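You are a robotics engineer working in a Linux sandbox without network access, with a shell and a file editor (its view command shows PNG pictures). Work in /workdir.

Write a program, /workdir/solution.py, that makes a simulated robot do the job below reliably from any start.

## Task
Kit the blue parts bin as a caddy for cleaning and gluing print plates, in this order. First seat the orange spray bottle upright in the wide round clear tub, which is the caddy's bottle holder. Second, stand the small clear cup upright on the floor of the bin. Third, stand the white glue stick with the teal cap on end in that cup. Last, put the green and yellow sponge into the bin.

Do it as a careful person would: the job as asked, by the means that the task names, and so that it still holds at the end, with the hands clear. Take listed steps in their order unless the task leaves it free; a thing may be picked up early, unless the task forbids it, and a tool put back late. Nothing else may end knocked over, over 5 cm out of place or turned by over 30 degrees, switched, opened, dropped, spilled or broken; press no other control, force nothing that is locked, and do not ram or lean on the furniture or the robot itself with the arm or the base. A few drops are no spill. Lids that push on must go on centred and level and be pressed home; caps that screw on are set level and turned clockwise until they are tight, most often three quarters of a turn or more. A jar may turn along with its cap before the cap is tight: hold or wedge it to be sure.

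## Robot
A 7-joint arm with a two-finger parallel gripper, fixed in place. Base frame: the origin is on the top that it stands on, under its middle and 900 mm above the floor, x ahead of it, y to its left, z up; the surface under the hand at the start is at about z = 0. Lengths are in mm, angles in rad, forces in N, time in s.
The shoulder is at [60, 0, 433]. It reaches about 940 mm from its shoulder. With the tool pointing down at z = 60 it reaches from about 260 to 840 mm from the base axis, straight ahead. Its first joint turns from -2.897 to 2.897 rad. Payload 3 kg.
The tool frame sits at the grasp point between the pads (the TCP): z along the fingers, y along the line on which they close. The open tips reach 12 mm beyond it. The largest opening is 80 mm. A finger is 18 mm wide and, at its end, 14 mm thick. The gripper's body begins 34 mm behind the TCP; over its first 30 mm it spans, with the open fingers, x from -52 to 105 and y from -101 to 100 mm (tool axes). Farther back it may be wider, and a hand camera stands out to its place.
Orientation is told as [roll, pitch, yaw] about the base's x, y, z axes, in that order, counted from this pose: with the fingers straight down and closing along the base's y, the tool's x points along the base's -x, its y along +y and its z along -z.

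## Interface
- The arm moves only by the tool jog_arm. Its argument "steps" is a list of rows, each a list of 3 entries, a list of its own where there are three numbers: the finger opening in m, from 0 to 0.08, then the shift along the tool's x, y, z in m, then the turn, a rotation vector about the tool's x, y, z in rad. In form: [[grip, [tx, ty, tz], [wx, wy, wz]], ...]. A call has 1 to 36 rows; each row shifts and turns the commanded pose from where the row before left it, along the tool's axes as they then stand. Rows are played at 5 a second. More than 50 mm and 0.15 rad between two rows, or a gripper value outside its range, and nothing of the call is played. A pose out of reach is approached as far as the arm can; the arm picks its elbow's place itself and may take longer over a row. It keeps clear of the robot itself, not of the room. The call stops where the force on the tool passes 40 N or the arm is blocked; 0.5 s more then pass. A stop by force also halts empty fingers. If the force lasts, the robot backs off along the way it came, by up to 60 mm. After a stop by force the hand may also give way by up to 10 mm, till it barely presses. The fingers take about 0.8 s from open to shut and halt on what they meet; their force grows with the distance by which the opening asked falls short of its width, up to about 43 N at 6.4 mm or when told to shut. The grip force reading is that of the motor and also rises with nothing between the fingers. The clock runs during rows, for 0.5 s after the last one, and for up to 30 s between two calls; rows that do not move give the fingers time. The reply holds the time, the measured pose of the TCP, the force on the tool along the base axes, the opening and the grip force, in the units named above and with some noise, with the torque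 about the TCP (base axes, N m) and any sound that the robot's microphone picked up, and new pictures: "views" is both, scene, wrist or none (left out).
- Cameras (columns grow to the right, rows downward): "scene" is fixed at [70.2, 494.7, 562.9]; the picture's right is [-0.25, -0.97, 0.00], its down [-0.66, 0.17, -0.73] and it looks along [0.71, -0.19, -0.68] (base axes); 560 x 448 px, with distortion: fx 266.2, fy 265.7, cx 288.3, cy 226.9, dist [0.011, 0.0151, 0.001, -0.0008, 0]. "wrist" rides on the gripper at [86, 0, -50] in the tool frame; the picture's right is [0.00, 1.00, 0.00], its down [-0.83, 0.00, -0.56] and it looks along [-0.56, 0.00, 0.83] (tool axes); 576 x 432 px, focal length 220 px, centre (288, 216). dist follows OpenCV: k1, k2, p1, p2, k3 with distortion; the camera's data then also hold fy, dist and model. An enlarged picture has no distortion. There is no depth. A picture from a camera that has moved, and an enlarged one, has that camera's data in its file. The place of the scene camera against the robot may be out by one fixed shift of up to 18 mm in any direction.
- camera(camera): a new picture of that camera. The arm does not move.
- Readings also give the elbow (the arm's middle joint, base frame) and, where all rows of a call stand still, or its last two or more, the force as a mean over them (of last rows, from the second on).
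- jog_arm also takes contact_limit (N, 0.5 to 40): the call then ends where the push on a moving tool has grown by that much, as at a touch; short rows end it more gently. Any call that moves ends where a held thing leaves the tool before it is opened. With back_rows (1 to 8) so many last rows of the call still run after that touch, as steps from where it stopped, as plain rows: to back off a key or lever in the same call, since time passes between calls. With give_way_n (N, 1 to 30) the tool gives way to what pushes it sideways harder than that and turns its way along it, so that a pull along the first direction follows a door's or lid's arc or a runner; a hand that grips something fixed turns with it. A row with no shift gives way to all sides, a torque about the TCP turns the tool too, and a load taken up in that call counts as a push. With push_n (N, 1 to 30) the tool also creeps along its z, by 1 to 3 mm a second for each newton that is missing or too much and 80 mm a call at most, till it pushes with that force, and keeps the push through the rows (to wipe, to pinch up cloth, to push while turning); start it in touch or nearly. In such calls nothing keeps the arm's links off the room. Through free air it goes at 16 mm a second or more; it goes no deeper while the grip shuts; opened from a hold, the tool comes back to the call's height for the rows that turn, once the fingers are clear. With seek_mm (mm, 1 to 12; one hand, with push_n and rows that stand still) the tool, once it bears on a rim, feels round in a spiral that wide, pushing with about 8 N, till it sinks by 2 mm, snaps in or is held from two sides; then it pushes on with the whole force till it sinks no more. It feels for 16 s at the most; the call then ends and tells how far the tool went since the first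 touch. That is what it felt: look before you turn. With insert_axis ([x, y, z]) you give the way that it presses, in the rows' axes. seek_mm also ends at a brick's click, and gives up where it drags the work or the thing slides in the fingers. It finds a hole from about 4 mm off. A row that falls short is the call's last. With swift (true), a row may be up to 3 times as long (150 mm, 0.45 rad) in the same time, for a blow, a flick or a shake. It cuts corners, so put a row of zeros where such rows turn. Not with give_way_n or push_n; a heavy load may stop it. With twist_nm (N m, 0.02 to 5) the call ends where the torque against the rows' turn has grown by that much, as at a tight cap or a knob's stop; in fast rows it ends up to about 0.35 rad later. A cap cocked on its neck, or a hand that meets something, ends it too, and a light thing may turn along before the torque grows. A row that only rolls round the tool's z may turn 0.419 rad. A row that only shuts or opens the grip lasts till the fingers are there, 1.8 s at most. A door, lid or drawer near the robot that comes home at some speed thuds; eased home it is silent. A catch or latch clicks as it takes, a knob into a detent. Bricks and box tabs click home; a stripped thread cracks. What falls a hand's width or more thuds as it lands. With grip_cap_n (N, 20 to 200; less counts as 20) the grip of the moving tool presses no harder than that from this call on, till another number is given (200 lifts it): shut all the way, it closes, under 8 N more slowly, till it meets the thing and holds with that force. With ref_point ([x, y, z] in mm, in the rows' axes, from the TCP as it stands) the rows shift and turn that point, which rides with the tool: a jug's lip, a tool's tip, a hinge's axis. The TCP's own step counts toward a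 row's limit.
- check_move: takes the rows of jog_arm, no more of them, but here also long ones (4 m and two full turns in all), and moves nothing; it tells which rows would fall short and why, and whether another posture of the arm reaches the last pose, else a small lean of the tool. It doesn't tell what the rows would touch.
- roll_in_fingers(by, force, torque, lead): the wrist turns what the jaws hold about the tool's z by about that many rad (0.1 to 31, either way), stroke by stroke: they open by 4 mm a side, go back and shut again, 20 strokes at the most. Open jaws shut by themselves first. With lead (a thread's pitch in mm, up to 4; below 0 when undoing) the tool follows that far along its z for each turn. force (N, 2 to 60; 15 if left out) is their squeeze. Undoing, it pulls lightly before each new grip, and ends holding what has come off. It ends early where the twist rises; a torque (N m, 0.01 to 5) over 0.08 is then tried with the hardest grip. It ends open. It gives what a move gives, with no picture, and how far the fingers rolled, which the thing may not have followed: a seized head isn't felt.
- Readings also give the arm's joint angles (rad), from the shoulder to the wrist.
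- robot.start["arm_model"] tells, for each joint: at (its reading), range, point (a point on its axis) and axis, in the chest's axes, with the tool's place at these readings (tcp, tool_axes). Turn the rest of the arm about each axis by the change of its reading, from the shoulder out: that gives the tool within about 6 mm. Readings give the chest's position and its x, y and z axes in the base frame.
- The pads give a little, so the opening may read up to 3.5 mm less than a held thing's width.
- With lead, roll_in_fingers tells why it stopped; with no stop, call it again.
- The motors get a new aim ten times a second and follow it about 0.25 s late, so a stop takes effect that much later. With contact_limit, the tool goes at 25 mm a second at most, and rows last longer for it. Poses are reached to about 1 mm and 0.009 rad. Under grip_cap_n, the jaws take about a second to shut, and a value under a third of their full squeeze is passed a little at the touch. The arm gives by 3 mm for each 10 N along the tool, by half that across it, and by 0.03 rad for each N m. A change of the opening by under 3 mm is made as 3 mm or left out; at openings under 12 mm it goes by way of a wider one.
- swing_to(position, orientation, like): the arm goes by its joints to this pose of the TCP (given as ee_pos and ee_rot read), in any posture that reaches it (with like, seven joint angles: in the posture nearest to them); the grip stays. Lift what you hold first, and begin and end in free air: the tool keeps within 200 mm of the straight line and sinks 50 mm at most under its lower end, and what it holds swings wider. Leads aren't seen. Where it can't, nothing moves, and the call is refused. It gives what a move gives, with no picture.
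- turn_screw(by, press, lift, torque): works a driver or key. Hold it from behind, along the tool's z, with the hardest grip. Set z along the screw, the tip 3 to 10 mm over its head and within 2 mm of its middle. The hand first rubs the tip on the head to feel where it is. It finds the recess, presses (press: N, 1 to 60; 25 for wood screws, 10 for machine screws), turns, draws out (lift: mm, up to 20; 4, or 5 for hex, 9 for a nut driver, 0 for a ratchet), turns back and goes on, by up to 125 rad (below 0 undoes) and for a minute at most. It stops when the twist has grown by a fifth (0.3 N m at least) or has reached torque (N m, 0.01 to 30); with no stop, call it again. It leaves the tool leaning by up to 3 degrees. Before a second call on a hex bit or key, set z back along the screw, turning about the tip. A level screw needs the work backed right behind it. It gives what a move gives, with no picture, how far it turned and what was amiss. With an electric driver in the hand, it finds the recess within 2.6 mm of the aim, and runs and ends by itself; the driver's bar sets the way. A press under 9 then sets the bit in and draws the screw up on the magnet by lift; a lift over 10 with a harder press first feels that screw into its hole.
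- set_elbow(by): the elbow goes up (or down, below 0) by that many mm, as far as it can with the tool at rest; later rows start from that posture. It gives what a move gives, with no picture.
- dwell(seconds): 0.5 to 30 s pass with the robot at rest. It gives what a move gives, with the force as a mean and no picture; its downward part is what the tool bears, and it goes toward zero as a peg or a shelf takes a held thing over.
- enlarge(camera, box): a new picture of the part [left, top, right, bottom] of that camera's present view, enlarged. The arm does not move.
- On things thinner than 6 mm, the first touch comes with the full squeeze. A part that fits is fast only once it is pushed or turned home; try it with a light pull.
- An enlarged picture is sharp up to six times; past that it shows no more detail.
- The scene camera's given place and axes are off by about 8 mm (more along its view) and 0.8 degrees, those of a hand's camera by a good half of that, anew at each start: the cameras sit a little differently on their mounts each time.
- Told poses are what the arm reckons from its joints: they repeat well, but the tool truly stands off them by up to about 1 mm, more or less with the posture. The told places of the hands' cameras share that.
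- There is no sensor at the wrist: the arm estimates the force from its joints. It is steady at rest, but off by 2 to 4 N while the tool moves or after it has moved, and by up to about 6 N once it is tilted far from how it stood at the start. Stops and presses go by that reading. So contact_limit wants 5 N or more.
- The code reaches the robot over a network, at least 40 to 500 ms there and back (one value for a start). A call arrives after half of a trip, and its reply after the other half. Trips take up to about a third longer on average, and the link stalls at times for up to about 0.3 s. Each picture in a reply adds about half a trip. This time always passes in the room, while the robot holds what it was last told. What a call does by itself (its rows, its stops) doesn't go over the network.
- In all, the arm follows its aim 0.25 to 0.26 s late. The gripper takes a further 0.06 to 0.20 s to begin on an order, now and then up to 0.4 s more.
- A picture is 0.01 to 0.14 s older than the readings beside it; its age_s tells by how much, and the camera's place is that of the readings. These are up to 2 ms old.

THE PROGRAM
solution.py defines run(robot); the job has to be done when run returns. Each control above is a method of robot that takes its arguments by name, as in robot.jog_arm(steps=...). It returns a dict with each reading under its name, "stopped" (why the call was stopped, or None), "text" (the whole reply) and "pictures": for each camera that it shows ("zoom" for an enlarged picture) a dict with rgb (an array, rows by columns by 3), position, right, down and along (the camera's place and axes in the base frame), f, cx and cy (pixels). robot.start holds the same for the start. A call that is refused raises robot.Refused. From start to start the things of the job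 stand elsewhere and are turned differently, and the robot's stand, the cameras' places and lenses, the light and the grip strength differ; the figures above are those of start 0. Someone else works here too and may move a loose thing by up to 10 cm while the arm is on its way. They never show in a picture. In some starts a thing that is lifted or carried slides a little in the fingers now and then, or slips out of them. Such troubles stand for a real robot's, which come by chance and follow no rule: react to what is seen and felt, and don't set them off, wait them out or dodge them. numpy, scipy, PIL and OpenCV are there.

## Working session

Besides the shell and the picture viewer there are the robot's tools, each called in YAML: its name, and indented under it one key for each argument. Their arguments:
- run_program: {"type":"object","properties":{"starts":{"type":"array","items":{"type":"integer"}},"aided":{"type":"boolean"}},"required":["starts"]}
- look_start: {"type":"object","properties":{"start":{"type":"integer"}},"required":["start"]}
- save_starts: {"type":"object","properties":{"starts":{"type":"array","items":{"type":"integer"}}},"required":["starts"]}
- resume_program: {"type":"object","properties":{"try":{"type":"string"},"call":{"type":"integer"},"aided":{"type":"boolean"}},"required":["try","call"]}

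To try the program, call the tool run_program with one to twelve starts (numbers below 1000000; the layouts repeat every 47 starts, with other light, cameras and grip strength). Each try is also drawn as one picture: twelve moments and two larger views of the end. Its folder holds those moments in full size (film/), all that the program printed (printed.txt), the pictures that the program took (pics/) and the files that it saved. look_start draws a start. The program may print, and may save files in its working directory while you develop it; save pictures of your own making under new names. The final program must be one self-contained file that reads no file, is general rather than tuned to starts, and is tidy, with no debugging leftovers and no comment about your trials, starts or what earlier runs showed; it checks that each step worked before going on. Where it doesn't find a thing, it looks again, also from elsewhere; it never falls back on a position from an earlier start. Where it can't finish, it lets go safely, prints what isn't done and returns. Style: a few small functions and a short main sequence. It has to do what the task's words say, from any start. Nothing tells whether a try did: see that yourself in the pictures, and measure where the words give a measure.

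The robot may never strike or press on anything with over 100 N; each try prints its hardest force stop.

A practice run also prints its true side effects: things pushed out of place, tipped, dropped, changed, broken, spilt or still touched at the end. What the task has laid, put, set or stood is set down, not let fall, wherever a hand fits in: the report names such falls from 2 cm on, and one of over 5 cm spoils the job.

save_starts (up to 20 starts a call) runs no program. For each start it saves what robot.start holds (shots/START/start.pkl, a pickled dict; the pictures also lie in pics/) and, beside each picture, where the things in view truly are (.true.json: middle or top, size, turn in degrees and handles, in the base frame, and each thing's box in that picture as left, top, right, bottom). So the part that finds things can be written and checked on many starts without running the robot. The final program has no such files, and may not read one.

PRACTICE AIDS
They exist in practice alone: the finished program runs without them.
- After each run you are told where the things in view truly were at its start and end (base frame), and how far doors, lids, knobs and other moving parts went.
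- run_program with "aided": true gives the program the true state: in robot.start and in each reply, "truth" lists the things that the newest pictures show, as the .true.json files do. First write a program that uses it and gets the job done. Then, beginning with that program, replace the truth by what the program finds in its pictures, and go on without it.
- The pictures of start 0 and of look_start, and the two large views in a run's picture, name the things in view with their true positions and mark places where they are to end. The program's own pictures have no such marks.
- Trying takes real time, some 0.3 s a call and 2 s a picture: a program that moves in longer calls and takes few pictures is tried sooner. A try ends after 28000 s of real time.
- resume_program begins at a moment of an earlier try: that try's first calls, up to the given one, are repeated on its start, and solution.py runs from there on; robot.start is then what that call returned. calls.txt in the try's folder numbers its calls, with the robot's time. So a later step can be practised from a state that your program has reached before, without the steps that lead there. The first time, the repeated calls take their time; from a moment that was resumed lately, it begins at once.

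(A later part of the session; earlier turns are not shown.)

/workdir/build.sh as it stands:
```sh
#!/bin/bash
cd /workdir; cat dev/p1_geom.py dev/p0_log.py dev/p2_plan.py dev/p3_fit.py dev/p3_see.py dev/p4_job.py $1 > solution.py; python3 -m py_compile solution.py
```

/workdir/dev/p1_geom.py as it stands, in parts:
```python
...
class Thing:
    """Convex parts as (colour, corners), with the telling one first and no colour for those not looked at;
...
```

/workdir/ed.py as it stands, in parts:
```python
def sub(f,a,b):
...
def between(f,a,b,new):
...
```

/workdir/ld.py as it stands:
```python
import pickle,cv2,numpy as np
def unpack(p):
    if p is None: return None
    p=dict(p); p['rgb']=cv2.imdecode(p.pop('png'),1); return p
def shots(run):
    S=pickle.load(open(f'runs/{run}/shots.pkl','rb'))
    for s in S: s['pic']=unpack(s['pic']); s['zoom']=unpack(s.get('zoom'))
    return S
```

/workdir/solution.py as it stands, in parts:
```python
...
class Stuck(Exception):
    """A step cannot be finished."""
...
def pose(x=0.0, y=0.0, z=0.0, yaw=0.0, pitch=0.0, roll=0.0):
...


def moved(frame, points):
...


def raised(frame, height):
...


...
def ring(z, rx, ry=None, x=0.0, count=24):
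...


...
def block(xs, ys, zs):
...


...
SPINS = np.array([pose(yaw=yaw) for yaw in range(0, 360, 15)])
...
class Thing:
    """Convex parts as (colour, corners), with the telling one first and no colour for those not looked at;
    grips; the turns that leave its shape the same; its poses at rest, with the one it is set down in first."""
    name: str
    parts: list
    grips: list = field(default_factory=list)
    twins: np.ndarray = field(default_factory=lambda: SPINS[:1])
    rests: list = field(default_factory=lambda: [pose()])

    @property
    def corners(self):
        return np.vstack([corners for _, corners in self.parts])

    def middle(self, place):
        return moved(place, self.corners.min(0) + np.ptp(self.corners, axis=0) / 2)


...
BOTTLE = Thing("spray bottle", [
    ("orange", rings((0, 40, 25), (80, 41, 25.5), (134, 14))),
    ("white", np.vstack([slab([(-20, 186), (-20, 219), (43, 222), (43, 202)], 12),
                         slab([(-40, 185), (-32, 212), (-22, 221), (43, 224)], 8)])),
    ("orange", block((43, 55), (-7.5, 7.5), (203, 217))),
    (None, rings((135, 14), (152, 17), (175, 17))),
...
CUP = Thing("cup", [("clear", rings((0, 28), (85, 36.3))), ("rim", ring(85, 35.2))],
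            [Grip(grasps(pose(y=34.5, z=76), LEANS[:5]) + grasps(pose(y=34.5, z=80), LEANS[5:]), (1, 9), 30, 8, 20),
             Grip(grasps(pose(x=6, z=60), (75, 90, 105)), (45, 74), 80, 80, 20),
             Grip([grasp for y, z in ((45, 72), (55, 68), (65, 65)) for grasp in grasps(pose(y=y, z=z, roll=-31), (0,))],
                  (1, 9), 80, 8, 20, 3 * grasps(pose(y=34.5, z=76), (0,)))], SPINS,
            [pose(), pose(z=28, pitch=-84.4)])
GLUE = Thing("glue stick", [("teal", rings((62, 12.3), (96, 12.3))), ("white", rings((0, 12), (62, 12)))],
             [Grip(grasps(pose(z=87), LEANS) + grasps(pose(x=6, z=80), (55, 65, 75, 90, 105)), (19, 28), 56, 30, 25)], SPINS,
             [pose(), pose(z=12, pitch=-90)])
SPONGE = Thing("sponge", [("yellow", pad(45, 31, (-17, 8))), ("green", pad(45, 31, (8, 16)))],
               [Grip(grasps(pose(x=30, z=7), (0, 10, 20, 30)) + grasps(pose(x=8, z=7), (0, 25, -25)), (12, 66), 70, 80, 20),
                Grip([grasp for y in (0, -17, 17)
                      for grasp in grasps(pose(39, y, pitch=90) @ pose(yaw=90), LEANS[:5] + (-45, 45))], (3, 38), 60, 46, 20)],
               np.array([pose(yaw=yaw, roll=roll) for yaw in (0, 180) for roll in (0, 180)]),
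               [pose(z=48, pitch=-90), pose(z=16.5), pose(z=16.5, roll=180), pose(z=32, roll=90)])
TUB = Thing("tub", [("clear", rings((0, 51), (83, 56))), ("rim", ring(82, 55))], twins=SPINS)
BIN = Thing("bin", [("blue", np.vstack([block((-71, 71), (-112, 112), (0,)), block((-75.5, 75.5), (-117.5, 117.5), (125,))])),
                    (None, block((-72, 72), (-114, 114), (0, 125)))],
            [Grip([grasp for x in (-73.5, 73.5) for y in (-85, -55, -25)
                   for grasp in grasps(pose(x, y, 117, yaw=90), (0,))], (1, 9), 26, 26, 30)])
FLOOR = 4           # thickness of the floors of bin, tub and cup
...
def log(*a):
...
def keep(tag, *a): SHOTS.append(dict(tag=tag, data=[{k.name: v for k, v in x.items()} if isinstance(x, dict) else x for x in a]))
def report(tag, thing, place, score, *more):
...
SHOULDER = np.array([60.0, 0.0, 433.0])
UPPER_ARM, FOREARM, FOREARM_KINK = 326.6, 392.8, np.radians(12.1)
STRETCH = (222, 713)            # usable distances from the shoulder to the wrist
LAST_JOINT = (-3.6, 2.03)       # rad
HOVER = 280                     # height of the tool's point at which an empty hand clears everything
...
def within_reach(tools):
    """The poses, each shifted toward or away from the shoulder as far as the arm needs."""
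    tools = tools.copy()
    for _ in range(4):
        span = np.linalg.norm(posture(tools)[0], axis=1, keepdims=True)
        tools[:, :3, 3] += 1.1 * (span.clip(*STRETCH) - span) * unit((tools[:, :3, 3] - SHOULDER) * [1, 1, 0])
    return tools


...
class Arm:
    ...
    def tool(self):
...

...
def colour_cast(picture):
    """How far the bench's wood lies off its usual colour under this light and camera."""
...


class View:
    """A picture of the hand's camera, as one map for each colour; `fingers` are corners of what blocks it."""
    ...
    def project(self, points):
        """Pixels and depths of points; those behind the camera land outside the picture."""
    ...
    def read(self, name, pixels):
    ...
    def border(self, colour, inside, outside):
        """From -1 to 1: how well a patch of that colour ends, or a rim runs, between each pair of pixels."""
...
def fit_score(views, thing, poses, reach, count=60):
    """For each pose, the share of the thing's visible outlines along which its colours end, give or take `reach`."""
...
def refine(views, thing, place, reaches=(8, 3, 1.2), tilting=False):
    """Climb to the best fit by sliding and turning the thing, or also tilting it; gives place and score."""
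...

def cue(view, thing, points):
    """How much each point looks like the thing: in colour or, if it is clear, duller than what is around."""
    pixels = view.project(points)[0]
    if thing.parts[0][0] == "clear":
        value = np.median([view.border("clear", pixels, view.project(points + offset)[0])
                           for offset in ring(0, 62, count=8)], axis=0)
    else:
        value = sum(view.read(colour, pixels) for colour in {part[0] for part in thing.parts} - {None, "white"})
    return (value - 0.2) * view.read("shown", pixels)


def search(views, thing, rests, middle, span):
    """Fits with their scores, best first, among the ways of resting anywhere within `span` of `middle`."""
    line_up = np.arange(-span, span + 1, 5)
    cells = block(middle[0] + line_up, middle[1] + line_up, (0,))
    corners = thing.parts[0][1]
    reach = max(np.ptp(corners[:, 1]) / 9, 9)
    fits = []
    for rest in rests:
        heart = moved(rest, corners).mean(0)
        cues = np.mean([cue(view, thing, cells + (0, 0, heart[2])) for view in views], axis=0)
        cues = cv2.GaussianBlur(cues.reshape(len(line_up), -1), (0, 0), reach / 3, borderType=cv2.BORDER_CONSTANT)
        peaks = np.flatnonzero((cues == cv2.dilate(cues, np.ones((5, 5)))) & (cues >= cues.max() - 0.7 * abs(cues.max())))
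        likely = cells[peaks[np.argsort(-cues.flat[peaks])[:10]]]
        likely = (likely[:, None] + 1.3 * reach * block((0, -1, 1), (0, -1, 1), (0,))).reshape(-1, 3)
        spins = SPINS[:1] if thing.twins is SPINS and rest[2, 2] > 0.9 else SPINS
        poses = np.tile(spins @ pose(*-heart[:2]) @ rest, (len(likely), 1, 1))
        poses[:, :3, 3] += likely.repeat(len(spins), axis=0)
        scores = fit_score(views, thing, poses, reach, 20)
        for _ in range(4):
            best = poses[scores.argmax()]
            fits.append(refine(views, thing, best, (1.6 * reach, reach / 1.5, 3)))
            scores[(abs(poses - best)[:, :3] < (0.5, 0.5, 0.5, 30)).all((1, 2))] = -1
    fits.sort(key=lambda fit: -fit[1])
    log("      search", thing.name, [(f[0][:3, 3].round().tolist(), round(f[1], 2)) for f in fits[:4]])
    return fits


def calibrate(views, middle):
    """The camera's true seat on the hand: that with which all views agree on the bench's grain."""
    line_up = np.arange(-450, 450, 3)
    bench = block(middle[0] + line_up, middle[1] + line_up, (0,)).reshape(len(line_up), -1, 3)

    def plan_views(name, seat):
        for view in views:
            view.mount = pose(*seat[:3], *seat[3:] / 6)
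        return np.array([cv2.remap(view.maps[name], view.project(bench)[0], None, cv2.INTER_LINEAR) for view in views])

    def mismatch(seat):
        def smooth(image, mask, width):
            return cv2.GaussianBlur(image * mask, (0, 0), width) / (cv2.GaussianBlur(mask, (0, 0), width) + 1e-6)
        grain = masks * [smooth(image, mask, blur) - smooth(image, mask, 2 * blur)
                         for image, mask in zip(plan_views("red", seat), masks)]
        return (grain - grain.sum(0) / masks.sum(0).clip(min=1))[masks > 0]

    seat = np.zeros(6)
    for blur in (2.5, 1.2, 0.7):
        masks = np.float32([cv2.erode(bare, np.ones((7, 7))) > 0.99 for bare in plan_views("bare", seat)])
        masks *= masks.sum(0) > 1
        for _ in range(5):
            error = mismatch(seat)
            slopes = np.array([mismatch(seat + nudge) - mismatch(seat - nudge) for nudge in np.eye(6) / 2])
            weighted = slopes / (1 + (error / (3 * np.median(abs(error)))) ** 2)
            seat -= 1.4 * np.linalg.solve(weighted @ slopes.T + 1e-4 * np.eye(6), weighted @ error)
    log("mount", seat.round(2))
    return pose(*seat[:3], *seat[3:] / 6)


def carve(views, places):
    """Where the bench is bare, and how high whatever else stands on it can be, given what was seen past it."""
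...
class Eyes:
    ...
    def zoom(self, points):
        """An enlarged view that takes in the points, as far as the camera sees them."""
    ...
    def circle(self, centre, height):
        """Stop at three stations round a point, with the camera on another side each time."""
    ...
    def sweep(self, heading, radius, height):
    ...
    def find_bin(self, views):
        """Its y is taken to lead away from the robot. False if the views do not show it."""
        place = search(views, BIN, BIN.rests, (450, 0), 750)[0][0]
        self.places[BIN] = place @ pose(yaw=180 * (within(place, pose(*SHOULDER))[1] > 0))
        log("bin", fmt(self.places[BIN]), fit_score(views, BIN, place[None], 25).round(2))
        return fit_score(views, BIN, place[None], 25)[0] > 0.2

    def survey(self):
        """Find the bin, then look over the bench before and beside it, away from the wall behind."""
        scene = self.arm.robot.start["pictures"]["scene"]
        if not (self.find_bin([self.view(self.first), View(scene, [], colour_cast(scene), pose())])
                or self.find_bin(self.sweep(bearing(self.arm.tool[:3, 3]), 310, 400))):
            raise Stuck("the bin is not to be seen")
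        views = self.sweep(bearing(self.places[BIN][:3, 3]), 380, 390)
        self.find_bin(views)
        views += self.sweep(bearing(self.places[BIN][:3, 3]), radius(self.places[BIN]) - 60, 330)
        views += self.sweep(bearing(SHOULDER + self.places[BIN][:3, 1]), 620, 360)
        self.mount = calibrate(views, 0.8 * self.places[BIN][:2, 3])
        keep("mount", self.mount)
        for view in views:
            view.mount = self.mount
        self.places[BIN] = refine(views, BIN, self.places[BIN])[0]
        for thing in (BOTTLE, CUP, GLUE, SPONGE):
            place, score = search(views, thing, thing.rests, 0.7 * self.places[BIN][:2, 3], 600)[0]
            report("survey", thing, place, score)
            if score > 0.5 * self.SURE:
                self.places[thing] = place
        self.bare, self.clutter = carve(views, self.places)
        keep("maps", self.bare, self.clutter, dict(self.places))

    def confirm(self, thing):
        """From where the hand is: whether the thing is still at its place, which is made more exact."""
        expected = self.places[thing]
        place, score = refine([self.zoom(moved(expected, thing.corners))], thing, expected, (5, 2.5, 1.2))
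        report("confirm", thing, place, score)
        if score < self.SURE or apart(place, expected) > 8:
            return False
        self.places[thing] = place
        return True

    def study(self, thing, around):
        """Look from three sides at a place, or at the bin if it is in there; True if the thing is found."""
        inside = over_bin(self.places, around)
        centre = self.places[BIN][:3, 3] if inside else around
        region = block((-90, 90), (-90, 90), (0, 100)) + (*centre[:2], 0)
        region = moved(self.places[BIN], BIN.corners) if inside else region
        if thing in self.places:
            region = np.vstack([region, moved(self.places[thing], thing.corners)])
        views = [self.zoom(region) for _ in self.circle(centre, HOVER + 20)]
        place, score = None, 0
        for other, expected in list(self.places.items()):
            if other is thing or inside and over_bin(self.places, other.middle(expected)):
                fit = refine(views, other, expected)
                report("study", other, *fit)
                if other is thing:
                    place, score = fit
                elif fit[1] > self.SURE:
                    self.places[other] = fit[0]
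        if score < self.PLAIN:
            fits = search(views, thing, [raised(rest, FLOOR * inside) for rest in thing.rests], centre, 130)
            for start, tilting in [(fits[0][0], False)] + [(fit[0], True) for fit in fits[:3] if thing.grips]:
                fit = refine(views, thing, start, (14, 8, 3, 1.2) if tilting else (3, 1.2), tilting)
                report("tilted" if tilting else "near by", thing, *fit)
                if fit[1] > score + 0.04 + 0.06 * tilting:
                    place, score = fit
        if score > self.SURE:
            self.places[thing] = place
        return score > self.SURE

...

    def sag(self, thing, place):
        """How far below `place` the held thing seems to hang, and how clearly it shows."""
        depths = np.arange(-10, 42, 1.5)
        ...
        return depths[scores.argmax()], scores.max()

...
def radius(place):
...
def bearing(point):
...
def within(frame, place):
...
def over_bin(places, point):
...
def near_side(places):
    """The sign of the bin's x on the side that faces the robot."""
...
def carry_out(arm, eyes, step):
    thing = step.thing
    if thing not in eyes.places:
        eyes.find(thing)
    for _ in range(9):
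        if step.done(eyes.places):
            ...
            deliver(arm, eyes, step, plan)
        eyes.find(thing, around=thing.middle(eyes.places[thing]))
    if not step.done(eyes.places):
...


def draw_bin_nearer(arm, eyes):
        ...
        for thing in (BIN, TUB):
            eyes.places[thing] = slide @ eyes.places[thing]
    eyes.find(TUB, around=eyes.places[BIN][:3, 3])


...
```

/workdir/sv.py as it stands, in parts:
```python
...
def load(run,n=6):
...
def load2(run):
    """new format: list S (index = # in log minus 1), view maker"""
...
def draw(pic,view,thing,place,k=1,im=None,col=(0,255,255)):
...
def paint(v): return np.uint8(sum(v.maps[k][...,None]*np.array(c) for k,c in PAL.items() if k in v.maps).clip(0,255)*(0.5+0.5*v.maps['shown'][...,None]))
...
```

View /workdir/m.png

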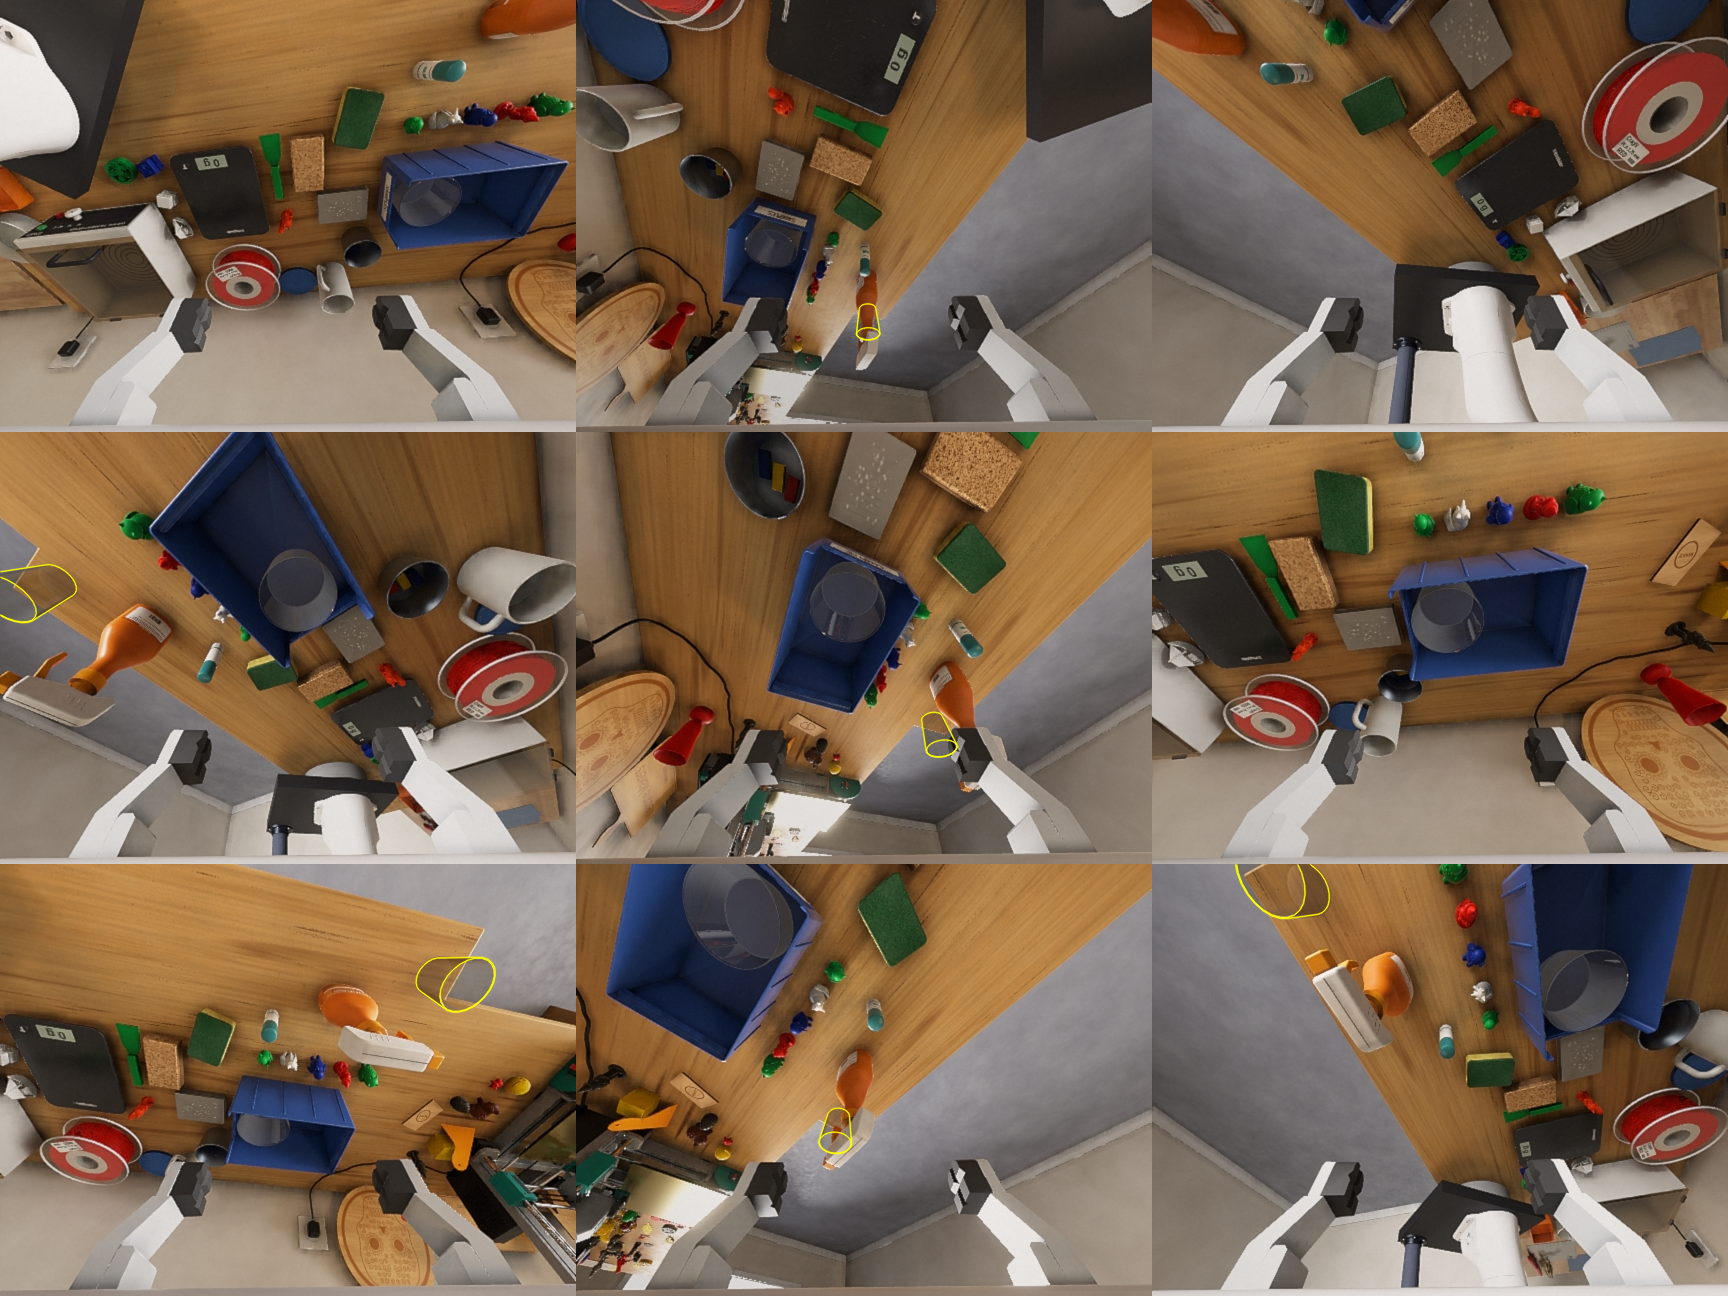

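```bash
cd /workdir && cat runs/01[2-5]*/log.txt | grep -E "^see" | python -c "
import sys,re,collections
d=collections.defaultdict(list)
for l in sys.stdin:
    m=re.match(r'see #\d+ (near by|\w+) ([a-z ]+) ([0-9.-]+) \[(.*?)\].*?err \[(.*?)\]',l)
    if not m: continue
    e=[float(x) for x in m[5].split(',')]; ok=max(abs(e[0]),abs(e[1]))<8
    d[m[1],m[2],ok].append(float(m[3]))
for k in sorted(d):
    if k[0]!='sag': print(k,len(d[k]),sorted(d[k])[:14],'..',max(d[k]))
"; python - <<'E'
import json,glob
d=json.load(open(glob.glob('/workdir/shots/42/pics/*scene.true.json')[0]))
print([ (t['name'],t.get('centre')) for t in (d if isinstance(d,list) else d.get('things',d))])
E
```

```text
('confirm', 'bin', True) 4 [0.51, 0.64, 0.64, 0.65] .. 0.65
('confirm', 'cup', False) 5 [0.02, 0.05, 0.1, 0.14, 0.25] .. 0.25
('confirm', 'cup', True) 27 [0.55, 0.55, 0.56, 0.57, 0.58, 0.58, 0.58, 0.59, 0.6, 0.61, 0.63, 0.64, 0.64, 0.65] .. 0.74
('confirm', 'glue stick', True) 18 [0.44, 0.55, 0.56, 0.57, 0.6, 0.62, 0.65, 0.68, 0.71, 0.74, 0.79, 0.79, 0.82, 0.84] .. 0.89
('confirm', 'sponge', False) 4 [0.16, 0.19, 0.21, 0.24] .. 0.24
('confirm', 'sponge', True) 22 [0.03, 0.04, 0.04, 0.04, 0.43, 0.45, 0.6, 0.61, 0.61, 0.63, 0.63, 0.63, 0.64, 0.67] .. 0.84
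('confirm', 'spray bottle', True) 22 [0.39, 0.5, 0.55, 0.56, 0.56, 0.59, 0.59, 0.6, 0.61, 0.61, 0.62, 0.66, 0.66, 0.68] .. 0.72
('near by', 'cup', True) 6 [0.42, 0.65, 0.67, 0.69, 0.69, 0.71] .. 0.71
('near by', 'glue stick', True) 1 [0.75] .. 0.75
('near by', 'sponge', True) 3 [0.26, 0.42, 0.43] .. 0.43
('near by', 'spray bottle', True) 7 [0.27, 0.3, 0.32, 0.33, 0.35, 0.35, 0.42] .. 0.42
('near by', 'tub', True) 12 [0.46, 0.5, 0.56, 0.56, 0.56, 0.57, 0.59, 0.59, 0.6, 0.6, 0.61, 0.62] .. 0.62
('study', 'bin', True) 41 [0.48, 0.49, 0.49, 0.49, 0.49, 0.49, 0.5, 0.5, 0.5, 0.5, 0.5, 0.51, 0.51, 0.51] .. 0.63
('study', 'cup', False) 5 [-0.0, 0.0, 0.04, 0.06, 0.09] .. 0.09
('study', 'cup', True) 29 [0.39, 0.39, 0.44, 0.45, 0.45, 0.5, 0.5, 0.5, 0.5, 0.51, 0.52, 0.53, 0.53, 0.53] .. 0.73
('study', 'glue stick', False) 1 [0.01] .. 0.01
('study', 'glue stick', True) 20 [0.48, 0.5, 0.52, 0.55, 0.55, 0.55, 0.56, 0.59, 0.59, 0.59, 0.67, 0.72, 0.78, 0.78] .. 0.79
('study', 'sponge', False) 1 [0.0] .. 0.0
('study', 'sponge', True) 26 [0.3, 0.3, 0.31, 0.31, 0.31, 0.31, 0.32, 0.32, 0.32, 0.42, 0.43, 0.46, 0.48, 0.49] .. 0.6
('study', 'spray bottle', True) 28 [0.36, 0.37, 0.37, 0.38, 0.38, 0.38, 0.38, 0.39, 0.39, 0.39, 0.39, 0.39, 0.41, 0.42] .. 0.49
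('study', 'tub', True) 29 [0.32, 0.34, 0.4, 0.41, 0.43, 0.44, 0.45, 0.46, 0.47, 0.48, 0.48, 0.48, 0.48, 0.48] .. 0.54
('survey', 'cup', False) 2 [0.3, 0.4] .. 0.4
('survey', 'cup', True) 10 [0.47, 0.47, 0.48, 0.59, 0.6, 0.63, 0.64, 0.64, 0.66, 0.66] .. 0.66
('survey', 'glue stick', True) 12 [0.43, 0.51, 0.53, 0.53, 0.55, 0.56, 0.57, 0.63, 0.64, 0.66, 0.66, 0.66] .. 0.66
('survey', 'sponge', True) 12 [0.5, 0.5, 0.51, 0.53, 0.53, 0.54, 0.54, 0.54, 0.54, 0.55, 0.56, 0.57] .. 0.57
('survey', 'spray bottle', True) 12 [0.35, 0.44, 0.44, 0.45, 0.45, 0.47, 0.47, 0.47, 0.49, 0.49, 0.51, 0.52] .. 0.52
('tilted', 'cup', True) 12 [0.45, 0.45, 0.45, 0.69, 0.69, 0.69, 0.7, 0.71, 0.71, 0.73, 0.73, 0.73] .. 0.73
('tilted', 'glue stick', False) 1 [0.33] .. 0.33
('tilted', 'glue stick', True) 2 [0.76, 0.76] .. 0.76
('tilted', 'sponge', True) 6 [0.27, 0.27, 0.42, 0.43, 0.43, 0.45] .. 0.45
('tilted', 'spray bottle', False) 6 [0.25, 0.3, 0.32, 0.32, 0.33, 0.33] .. 0.33
('tilted', 'spray bottle', True) 15 [0.31, 0.39, 0.4, 0.4, 0.4, 0.41, 0.42, 0.42, 0.43, 0.45, 0.45, 0.45, 0.45, 0.48] .. 0.48
[('alcohol spray bottle', [559.0, 512.0, 112.0]), ('sample tub', [672.0, 248.0, 45.0]), ('rinsing cup', [610.0, 656.0, 43.0]), ('sample bin', None), ('glue stick', [508.0, 385.0, 49.0]), ('sponge', [474.0, 267.0, 16.0]), ('parts bin', [707.0, 283.0, 63.0]), ('squirrel figurine', [505.0, 13.0, 28.0]), ('kitchen scale', [364.0, -25.0, 9.0]), ('filament spool', [530.0, -205.0, 34.0]), ('filament spool', [775.0, -68.0, 563.0]), ('plastic scraper', [415.0, 97.0, 6.0]), ('toy sailboat', [319.0, -157.0, 24.0]), ('kitchen scale tare button', [264.0, -3.0, 19.0]), ('sanding block', [460.0, 149.0, 15.0]), ('cracked print', [264.0, -104.0, 14.0])]
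```

```bash
cd /workdir && cp -r dev dev_ctx4 && cat ed.py && python - <<'E'
from ed import *
sub(P,"STRETCH = (222, 713) ","STRETCH = (222, 717) ")
sub(P,"(span.clip(*STRETCH) - span)","(span.clip(STRETCH[0], STRETCH[1] - 5) - span)")
between(F,"def cue(view, thing, points):","def calibrate(",'''def cue(view, thing, points):
    """How much each point looks like the thing: in colour or, if it is clear, duller than what is around."""
    pixels = view.project(points)[0]
    if thing.clear:
        value = np.median([view.border("clear", pixels, view.project(points + offset)[0])
                           for offset in ring(0, 62, count=8)], axis=0)
    else:
        value = sum(view.read(colour, pixels) for colour in {part[0] for part in thing.parts} - {None, "white"})
    return (value - 0.2) * view.read("shown", pixels)


def likely_spots(views, thing, grid, height, reach):
    """Points round those of the grid above which the views hint most at the thing."""
    cues = np.mean([cue(view, thing, grid + (0, 0, height)) for view in views], axis=0)
    cues = cv2.GaussianBlur(cues, (0, 0), reach / 3, borderType=cv2.BORDER_CONSTANT)
    peaks = (cues == cv2.dilate(cues, np.ones((5, 5)))) & (cues >= cues.max() - 0.7 * abs(cues.max()))
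    spots = grid[peaks][np.argsort(-cues[peaks])[:10]]
    return (spots[:, None] + 1.3 * reach * block((0, -1, 1), (0, -1, 1), (0,))).reshape(-1, 3)


def search(views, thing, rests, frame, spans):
    """Fits with their scores, best first, among the ways of resting within `spans` along the frame's x and y."""
    xs, ys = (np.arange(-span, span + 1, 5) for span in spans)
    grid = moved(frame, block(xs, ys, (0,))).reshape(len(xs), len(ys), 3)
    corners = thing.parts[0][1]
    reach = max(np.ptp(corners[:, 1]) / 9, 9)
    fits = []
    for rest in rests:
        heart = moved(rest, corners).mean(0)
        spins = SPINS[:1] if thing.twins is SPINS and rest[2, 2] > 0.9 else SPINS
        everywhere = thing.clear and len(spins) == 1
        spots = grid[::2, ::2].reshape(-1, 3) if everywhere else likely_spots(views, thing, grid, heart[2], reach)
        poses = np.tile(spins @ pose(*-heart[:2]) @ rest, (len(spots), 1, 1))
        poses[:, :3, 3] += spots.repeat(len(spins), axis=0)
        scores = fit_score(views, thing, poses, reach, 20)
        for _ in range(4):
            best = poses[scores.argmax()]
            fits.append(refine(views, thing, best, (1.6 * reach, reach / 1.5, 3)))
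            scores[(abs(poses - best)[:, :3] < (0.5, 0.5, 0.5, 30)).all((1, 2))] = -1
    fits.sort(key=lambda fit: -fit[1])
    log("      search", thing.name, [(f[0][:3, 3].round().tolist(), round(f[1], 2)) for f in fits[:4]])
    return fits


''')
sub(G,'''    def middle(self, place):''','''    @property
    def clear(self):
        return self.parts[0][0] == "clear"

    def middle(self, place):''')
sub(S,"search(views, BIN, BIN.rests, (450, 0), 750)","search(views, BIN, BIN.rests, pose(450), (750, 750))")
between(S,"    def survey(self):","    def confirm(",'''    def scan(self, height):
        """Views along the free strip of bench that runs from the robot past the bin's side."""
        heading = bearing(SHOULDER + self.places[BIN][:3, 1])
        end = 60 - within(self.places[BIN], pose(*SHOULDER))[1]
        return [view for reach in (0.62 * end, end) for view in self.sweep(heading, reach, height)]

    def search_bench(self, views, thing, rests):
        return search(views, thing, rests, self.places[BIN] @ pose(180 * near_side(self.places), -200), (290, 540))

    def survey(self):
        """Find the bin, then look over the bench before and beside it, away from the wall behind."""
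        scene = self.arm.robot.start["pictures"]["scene"]
        if not (self.find_bin([self.view(self.first), View(scene, [], colour_cast(scene), pose())])
                or self.find_bin(self.sweep(bearing(self.arm.tool[:3, 3]), 310, 400))):
            raise Stuck("the bin is not to be seen")
        views = self.sweep(bearing(self.places[BIN][:3, 3]), 380, 390)
        self.find_bin(views)
        views += self.sweep(bearing(self.places[BIN][:3, 3]), radius(self.places[BIN]) - 60, 330) + self.scan(350)
        self.mount = calibrate(views, 0.8 * self.places[BIN][:2, 3])
        keep("mount", self.mount)
        for view in views:
            view.mount = self.mount
        self.places[BIN] = refine(views, BIN, self.places[BIN])[0]
        for thing in (BOTTLE, CUP, GLUE, SPONGE):
            self.places[thing], score = self.search_bench(views, thing, thing.rests[:1 + (thing is SPONGE)])[0]
            report("survey", thing, self.places[thing], score)
            if not self.convincing(thing, self.places[thing], score):
                self.find(thing)
        self.bare, self.clutter = carve(views, self.places)
        keep("maps", self.bare, self.clutter, dict(self.places))

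    def convincing(self, thing, place, score):
        """Out on the bench other things can pass for a clear one, so that has to fit better."""
        return score > (self.PLAIN if thing.clear and not over_bin(self.places, thing.middle(place)) else self.SURE)

''')
between(S,"    def study(self, thing, around):","    def sag(",'''    def study(self, thing, expected):
        """Look from three sides at where the thing is expected, or at the bin if in there; gives place and score."""
        inside = over_bin(self.places, thing.middle(expected))
        centre = self.places[BIN][:3, 3] if inside else thing.middle(expected) * (1, 1, 0)
        region = moved(self.places[BIN], BIN.corners) if inside else centre + block((-90, 90), (-90, 90), (0, 100))
        views = [self.zoom(np.vstack([region, moved(expected, thing.corners)])) for _ in self.circle(centre, HOVER + 20)]
        for other, place in self.places.items():
            if other is not thing and inside and over_bin(self.places, other.middle(place)):
                place, score = refine(views, other, place)
                report("study", other, place, score)
                if score > self.SURE:
                    self.places[other] = place
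        place, score = refine(views, thing, expected)
        report("study", thing, place, score)
        if score < self.PLAIN:
            fits = search(views, thing, [raised(rest, FLOOR * inside) for rest in thing.rests], pose(*centre), (130, 130))
            for start, tilting in [(fits[0][0], False)] + [(fit[0], True) for fit in fits[:3] if thing.grips]:
                fit = refine(views, thing, start, (14, 8, 3, 1.2) if tilting else (3, 1.2), tilting)
                report("tilted" if tilting else "near by", thing, *fit)
                if fit[1] > score + 0.04 + 0.06 * tilting:
                    place, score = fit
        return place, score

    def sightings(self, thing):
        """Fits where the thing should be, and then over the whole bench, each time from elsewhere."""
        yield self.study(thing, self.places[thing])
        for height in (380, 320):
            views = self.sweep(bearing(self.places[BIN][:3, 3]), 380, height) + self.scan(height)
            for place, _ in self.search_bench(views, thing, thing.rests)[:2]:
                yield self.study(thing, place)

    def find(self, thing):
        """Look until a fit convinces; failing that, go by the best one."""
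        fits = []
        for place, score in self.sightings(thing):
            fits.append((place, score))
            if self.convincing(thing, place, score):
                break
        else:
            place, score = max(fits, key=lambda fit: fit[1])
        if score < self.SURE:
            raise Stuck(f"the {thing.name} is not to be found")
        self.places[thing] = place

''')
sub(J,'''    if thing not in eyes.places:
        eyes.find(thing)
''','')
sub(J,"eyes.find(thing, around=thing.middle(eyes.places[thing]))","eyes.find(thing)")
sub(J,'''            eyes.places[thing] = slide @ eyes.places[thing]
    eyes.find(TUB, around=eyes.places[BIN][:3, 3])''','''            eyes.places[thing] = slide @ eyes.places[thing]
    eyes.find(TUB)''')
sub(J,'''        eyes.find(TUB, around=eyes.places[BIN][:3, 3])
        if bin''','''        if bin''')
sub(S,'''        self.bare, self.clutter = carve(views, self.places)
''','''        self.places[TUB] = search(views, TUB, [pose(z=FLOOR)], self.places[BIN], (20, 60))[0][0]
        self.find(TUB)
        self.bare, self.clutter = carve(views, self.places)
''')
E
./build.sh; grep -n "find(" solution.py
```

```text
def sub(f,a,b):
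    s=open(f).read(); assert s.count(a)==1,(f,a,s.count(a)); open(f,'w').write(s.replace(a,b))
def between(f,a,b,new):
    s=open(f).read(); i=s.index(a); j=s.index(b,i); open(f,'w').write(s[:i]+new+s[j:])
G,P,F,S,J=('dev/'+n+'.py' for n in ('p1_geom','p2_plan','p3_fit','p3_see','p4_job'))
765:                self.find(thing)
767:        self.find(TUB)
816:    def find(self, thing):
1100:        eyes.find(thing)
1115:    eyes.find(TUB)
```

```bash
cd /workdir && python - <<'E'
from ed import *
sub(S,"end = 60 - within","end = 130 - within")
sub(S,"pose(180 * near_side(self.places), -200), (290, 540))","pose(200 * near_side(self.places), -220), (270, 520))")
E
./build.sh; cat > t22.py <<'E'
from sv import *
for run in sys.argv[1:]:
    S,V=load2(run); n=[i for i,s in enumerate(S) if s['tag']=='mount'][0]; views=[V(i) for i in range(n)]; T=S[n-1]['T']; B=T[BIN]
    B=B@pose(yaw=180*(within(B,pose(*SHOULDER))[1]>0)); ns=near_side({BIN:B}); out=[]
    for thing in (CUP,BOTTLE,GLUE,SPONGE,TUB):
        t0=time.time()
        f=search(views,thing,thing.rests[:1+(thing is SPONGE)],B@pose(200*ns,-220),(270,520)) if thing is not TUB else search(views, TUB, [pose(z=FLOOR)], B, (20, 60))
        ok=[np.hypot(*(thing.middle(p)-thing.middle(T[thing]))[:2])<8 for p,s in f]
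        out.append(f"{thing.name[:4]} {time.time()-t0:.0f}s "+' '.join(f"{'T' if o else 'F'}{s:.2f}" for o,(p,s) in list(zip(ok,f))[:1]+[(o,x) for o,x in list(zip(ok,f))[1:] if o!=ok[0]][:1]))
    print(run,' | '.join(out),flush=True)
E
python t22.py 015_start42 014_start42 015_start21 013_start10 013_start27 013_start7
```

```text
015_start42 cup 3s T0.36 F0.25 | spra 2s T0.45 F0.35 | glue 1s T0.53 | spon 2s T0.54 F0.08 | tub 1s T0.52 F0.08
014_start42 cup 3s T0.35 F0.25 | spra 2s T0.45 F0.35 | glue 1s T0.53 | spon 2s T0.54 F0.08 | tub 1s T0.52 F0.05
015_start21 cup 3s T0.47 F0.24 | spra 2s T0.47 F0.38 | glue 1s T0.67 | spon 2s T0.53 F0.09 | tub 1s T0.47 F0.05
013_start10 cup 3s T0.59 F0.23 | spra 2s T0.52 F0.40 | glue 1s T0.51 | spon 2s T0.50 F0.20 | tub 1s T0.49 F0.06
013_start27 cup 2s T0.64 F0.22 | spra 2s T0.51 F0.39 | glue 1s T0.43 | spon 2s T0.51 F0.09 | tub 1s T0.50 F0.10
013_start7 cup 3s T0.64 F0.20 | spra 2s T0.44 F0.32 | glue 1s T0.56 | spon 1s T0.57 F0.09 | tub 1s T0.47
```

```bash
cd /workdir && grep -E "^see .*(bottle)" runs/013_start22/log.txt | cut -c1-150; cat > t23.py <<'E'
from sv import *
run=sys.argv[1]; thing={'b':BOTTLE,'c':CUP,'g':GLUE,'s':SPONGE,'t':TUB}[sys.argv[2]]; ids=[int(a) for a in sys.argv[3:]]
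S,V=load2(run); ims=[]
views=[V(i-1) for i in ids]; p,s=refine(views,thing,S[ids[-1]-1]['T'][thing]); print(s)
for v in views:
    print([round(fit_score([v],Thing('x',[q]),p[None],2.5)[0],2) for q in thing.parts if q[0]], fit_score([v],thing,p[None],2.5).round(2))
    im=draw(None,v,thing,p); pt=paint(v); h=480; f=h/im.shape[0]
    ims.append(np.vstack([cv2.resize(x,(int(im.shape[1]*f),h)) for x in (im,pt)]))
cv2.imwrite('m.png',np.hstack(ims))
E
```

```text
see #10 survey spray bottle 0.49 [491.9, 397.0, 0.0] rpy[0.0, 0.0, -138.3] err [0.3, 1.0, 0.0] yaw -0.3
see #15 confirm spray bottle 0.70 [491.4, 395.7, 0.0] rpy[0.0, 0.0, -137.6] err [-0.2, -0.3, 0.0] yaw 0.4
see #16 confirm spray bottle 0.71 [491.3, 395.6, 0.0] rpy[0.0, 0.0, -137.3] err [-0.3, -0.4, 0.0] yaw 0.7
see #17 sag spray bottle 0.67 [491.3, 395.6, 2.5] rpy[0.0, 0.0, -137.3] err [-1.3, 0.6, 2.5] yaw 0.7 -2.5
see #18 sag spray bottle 0.71 [491.3, 395.6, 7.5] rpy[0.0, 0.0, -137.3] err [1.7, 1.6, 2.5] yaw -0.3 18.5
see #21 study spray bottle 0.42 [488.5, 394.3, -0.0] rpy[0.0, 0.0, -137.9] err [-1.0, 0.3, 0.0] yaw -0.9
see #21 near by spray bottle 0.42 [488.4, 394.2, -0.0] rpy[0.0, 0.0, -138.2] err [-1.1, 0.2, -0.0] yaw -1.2
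see #21 tilted spray bottle 0.48 [488.0, 394.1, 2.1] rpy[-0.2, -1.0, -136.1] err [0.2, 1.0, 2.2] yaw 0.9
see #21 tilted spray bottle 0.48 [487.8, 393.9, 1.9] rpy[-0.2, -1.0, -136.6] err [0.0, 0.8, 2.0] yaw 0.4
see #21 tilted spray bottle 0.33 [486.0, 393.9, 2.2] rpy[0.6, 2.4, 41.3] err [11.2, 11.4, 1.8] yaw 178.3
see #22 confirm spray bottle 0.70 [489.2, 394.0, -0.0] rpy[0.0, 0.0, -136.5] err [-0.2, -0.1, 0.0] yaw 0.5
see #23 confirm spray bottle 0.72 [489.1, 394.2, -0.0] rpy[0.0, 0.0, -136.5] err [-0.3, 0.0, 0.0] yaw 0.5
see #24 sag spray bottle 0.67 [489.1, 394.2, 1.0] rpy[0.0, 0.0, -136.5] err [-0.3, 0.0, 1.0] yaw 0.5 -1.0
see #25 sag spray bottle 0.63 [489.1, 394.2, 27.0] rpy[0.0, 0.0, -136.5] err [-0.3, 1.0, 1.0] yaw 0.5 -1.0
see #28 study spray bottle 0.38 [634.1, 206.5, 8.0] rpy[0.0, 0.0, 121.8] err [0.1, -1.2, -0.0] yaw 1.8
see #28 near by spray bottle 0.27 [632.4, 206.5, 4.0] rpy[0.0, 0.0, 123.3] err [-1.7, -1.2, -4.0] yaw 3.3
see #28 tilted spray bottle 0.42 [633.7, 205.8, 10.0] rpy[0.0, 0.0, 119.7] err [0.0, -1.7, 2.0] yaw -0.3
see #28 tilted spray bottle 0.43 [631.6, 205.8, 10.0] rpy[0.7, -0.4, 120.9] err [-0.7, -1.7, 2.0] yaw 0.9
see #28 tilted spray bottle 0.25 [632.7, 205.4, 9.8] rpy[-0.3, 0.0, -62.6] err [6.3, -14.1, 1.8] yaw 177.4
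see #35 study spray bottle 0.38 [633.5, 205.7, 8.0] rpy[0.0, 0.0, 120.1] err [-0.2, -1.9, -0.0] yaw 0.1
see #42 study spray bottle 0.37 [633.5, 205.7, 8.0] rpy[0.0, 0.0, 120.3] err [-0.2, -1.9, -0.0] yaw 0.3
see #56 study spray bottle 0.38 [634.2, 205.7, 8.0] rpy[0.0, 0.0, 120.6] err [0.4, -1.9, -0.0] yaw 0.6
```

```bash
cd /workdir && python t23.py 013_start22 b 26 27 28
```

```text
0.3867964494996435
[np.float64(0.25), np.float64(0.58), np.float64(0.14)] [0.39]
[np.float64(0.16), np.float64(0.66), np.float64(0.1)] [0.42]
[np.float64(0.21), np.float64(0.64), np.float64(-0.0)] [0.35]
```

View /workdir/m.png

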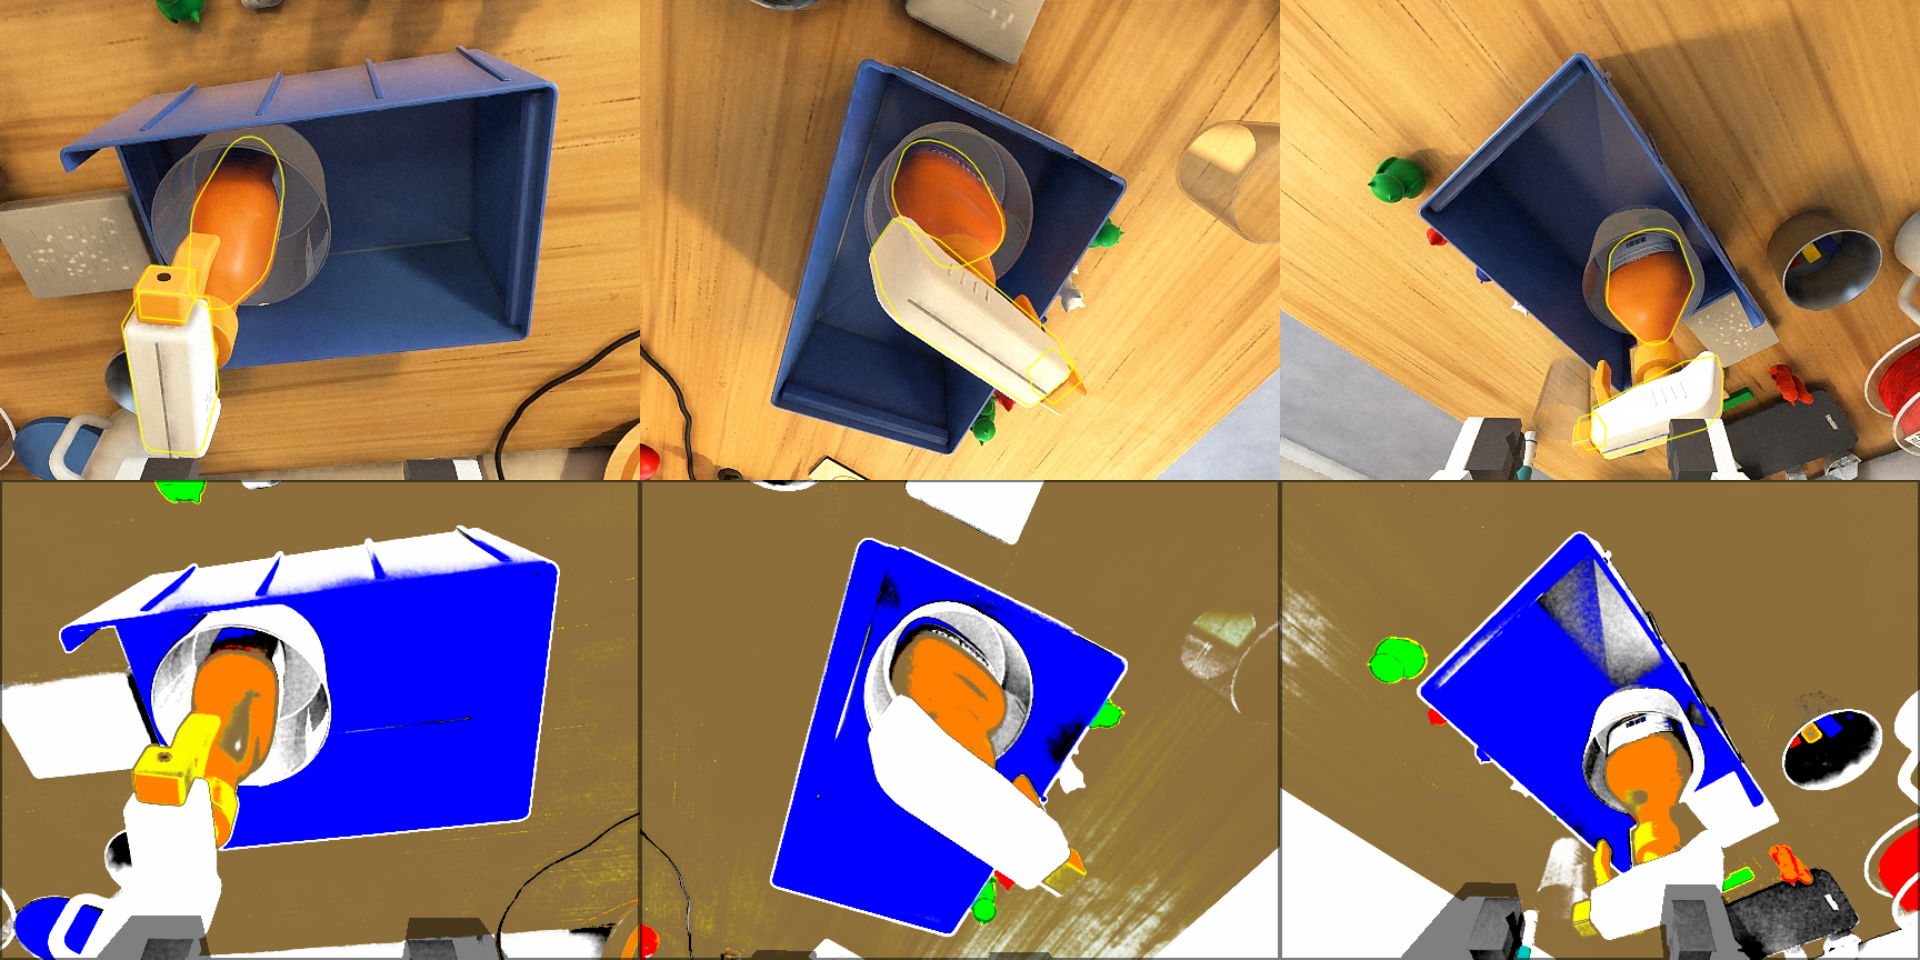

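```bash
cd /workdir && python - <<'E'
from ed import *
between(S,"    def convincing(self","    def confirm(",'''    def trust(self, thing, place, score):
        """1 or more if the fit convinces; out on the bench, where much can pass for a clear thing, that takes more."""
        return score / (self.PLAIN if thing.clear and not over_bin(self.places, thing.middle(place)) else self.SURE)

''')
sub(S,"if not self.convincing(thing, self.places[thing], score):","if self.trust(thing, self.places[thing], score) < 1:")
between(S,"    def find(self, thing):","    def sag(",'''    def find(self, thing):
        """Look until a fit convinces; failing that, go by the best one if it comes near."""
        best = 0.75
        for place, score in self.sightings(thing):
            if self.trust(thing, place, score) > best:
                best, self.places[thing] = self.trust(thing, place, score), place
            if best >= 1:
                break
        if best == 0.75:
            raise Stuck(f"the {thing.name} is not to be found")

''')
E
./build.sh; python -c "import solution"
```

```text
(no output)
```

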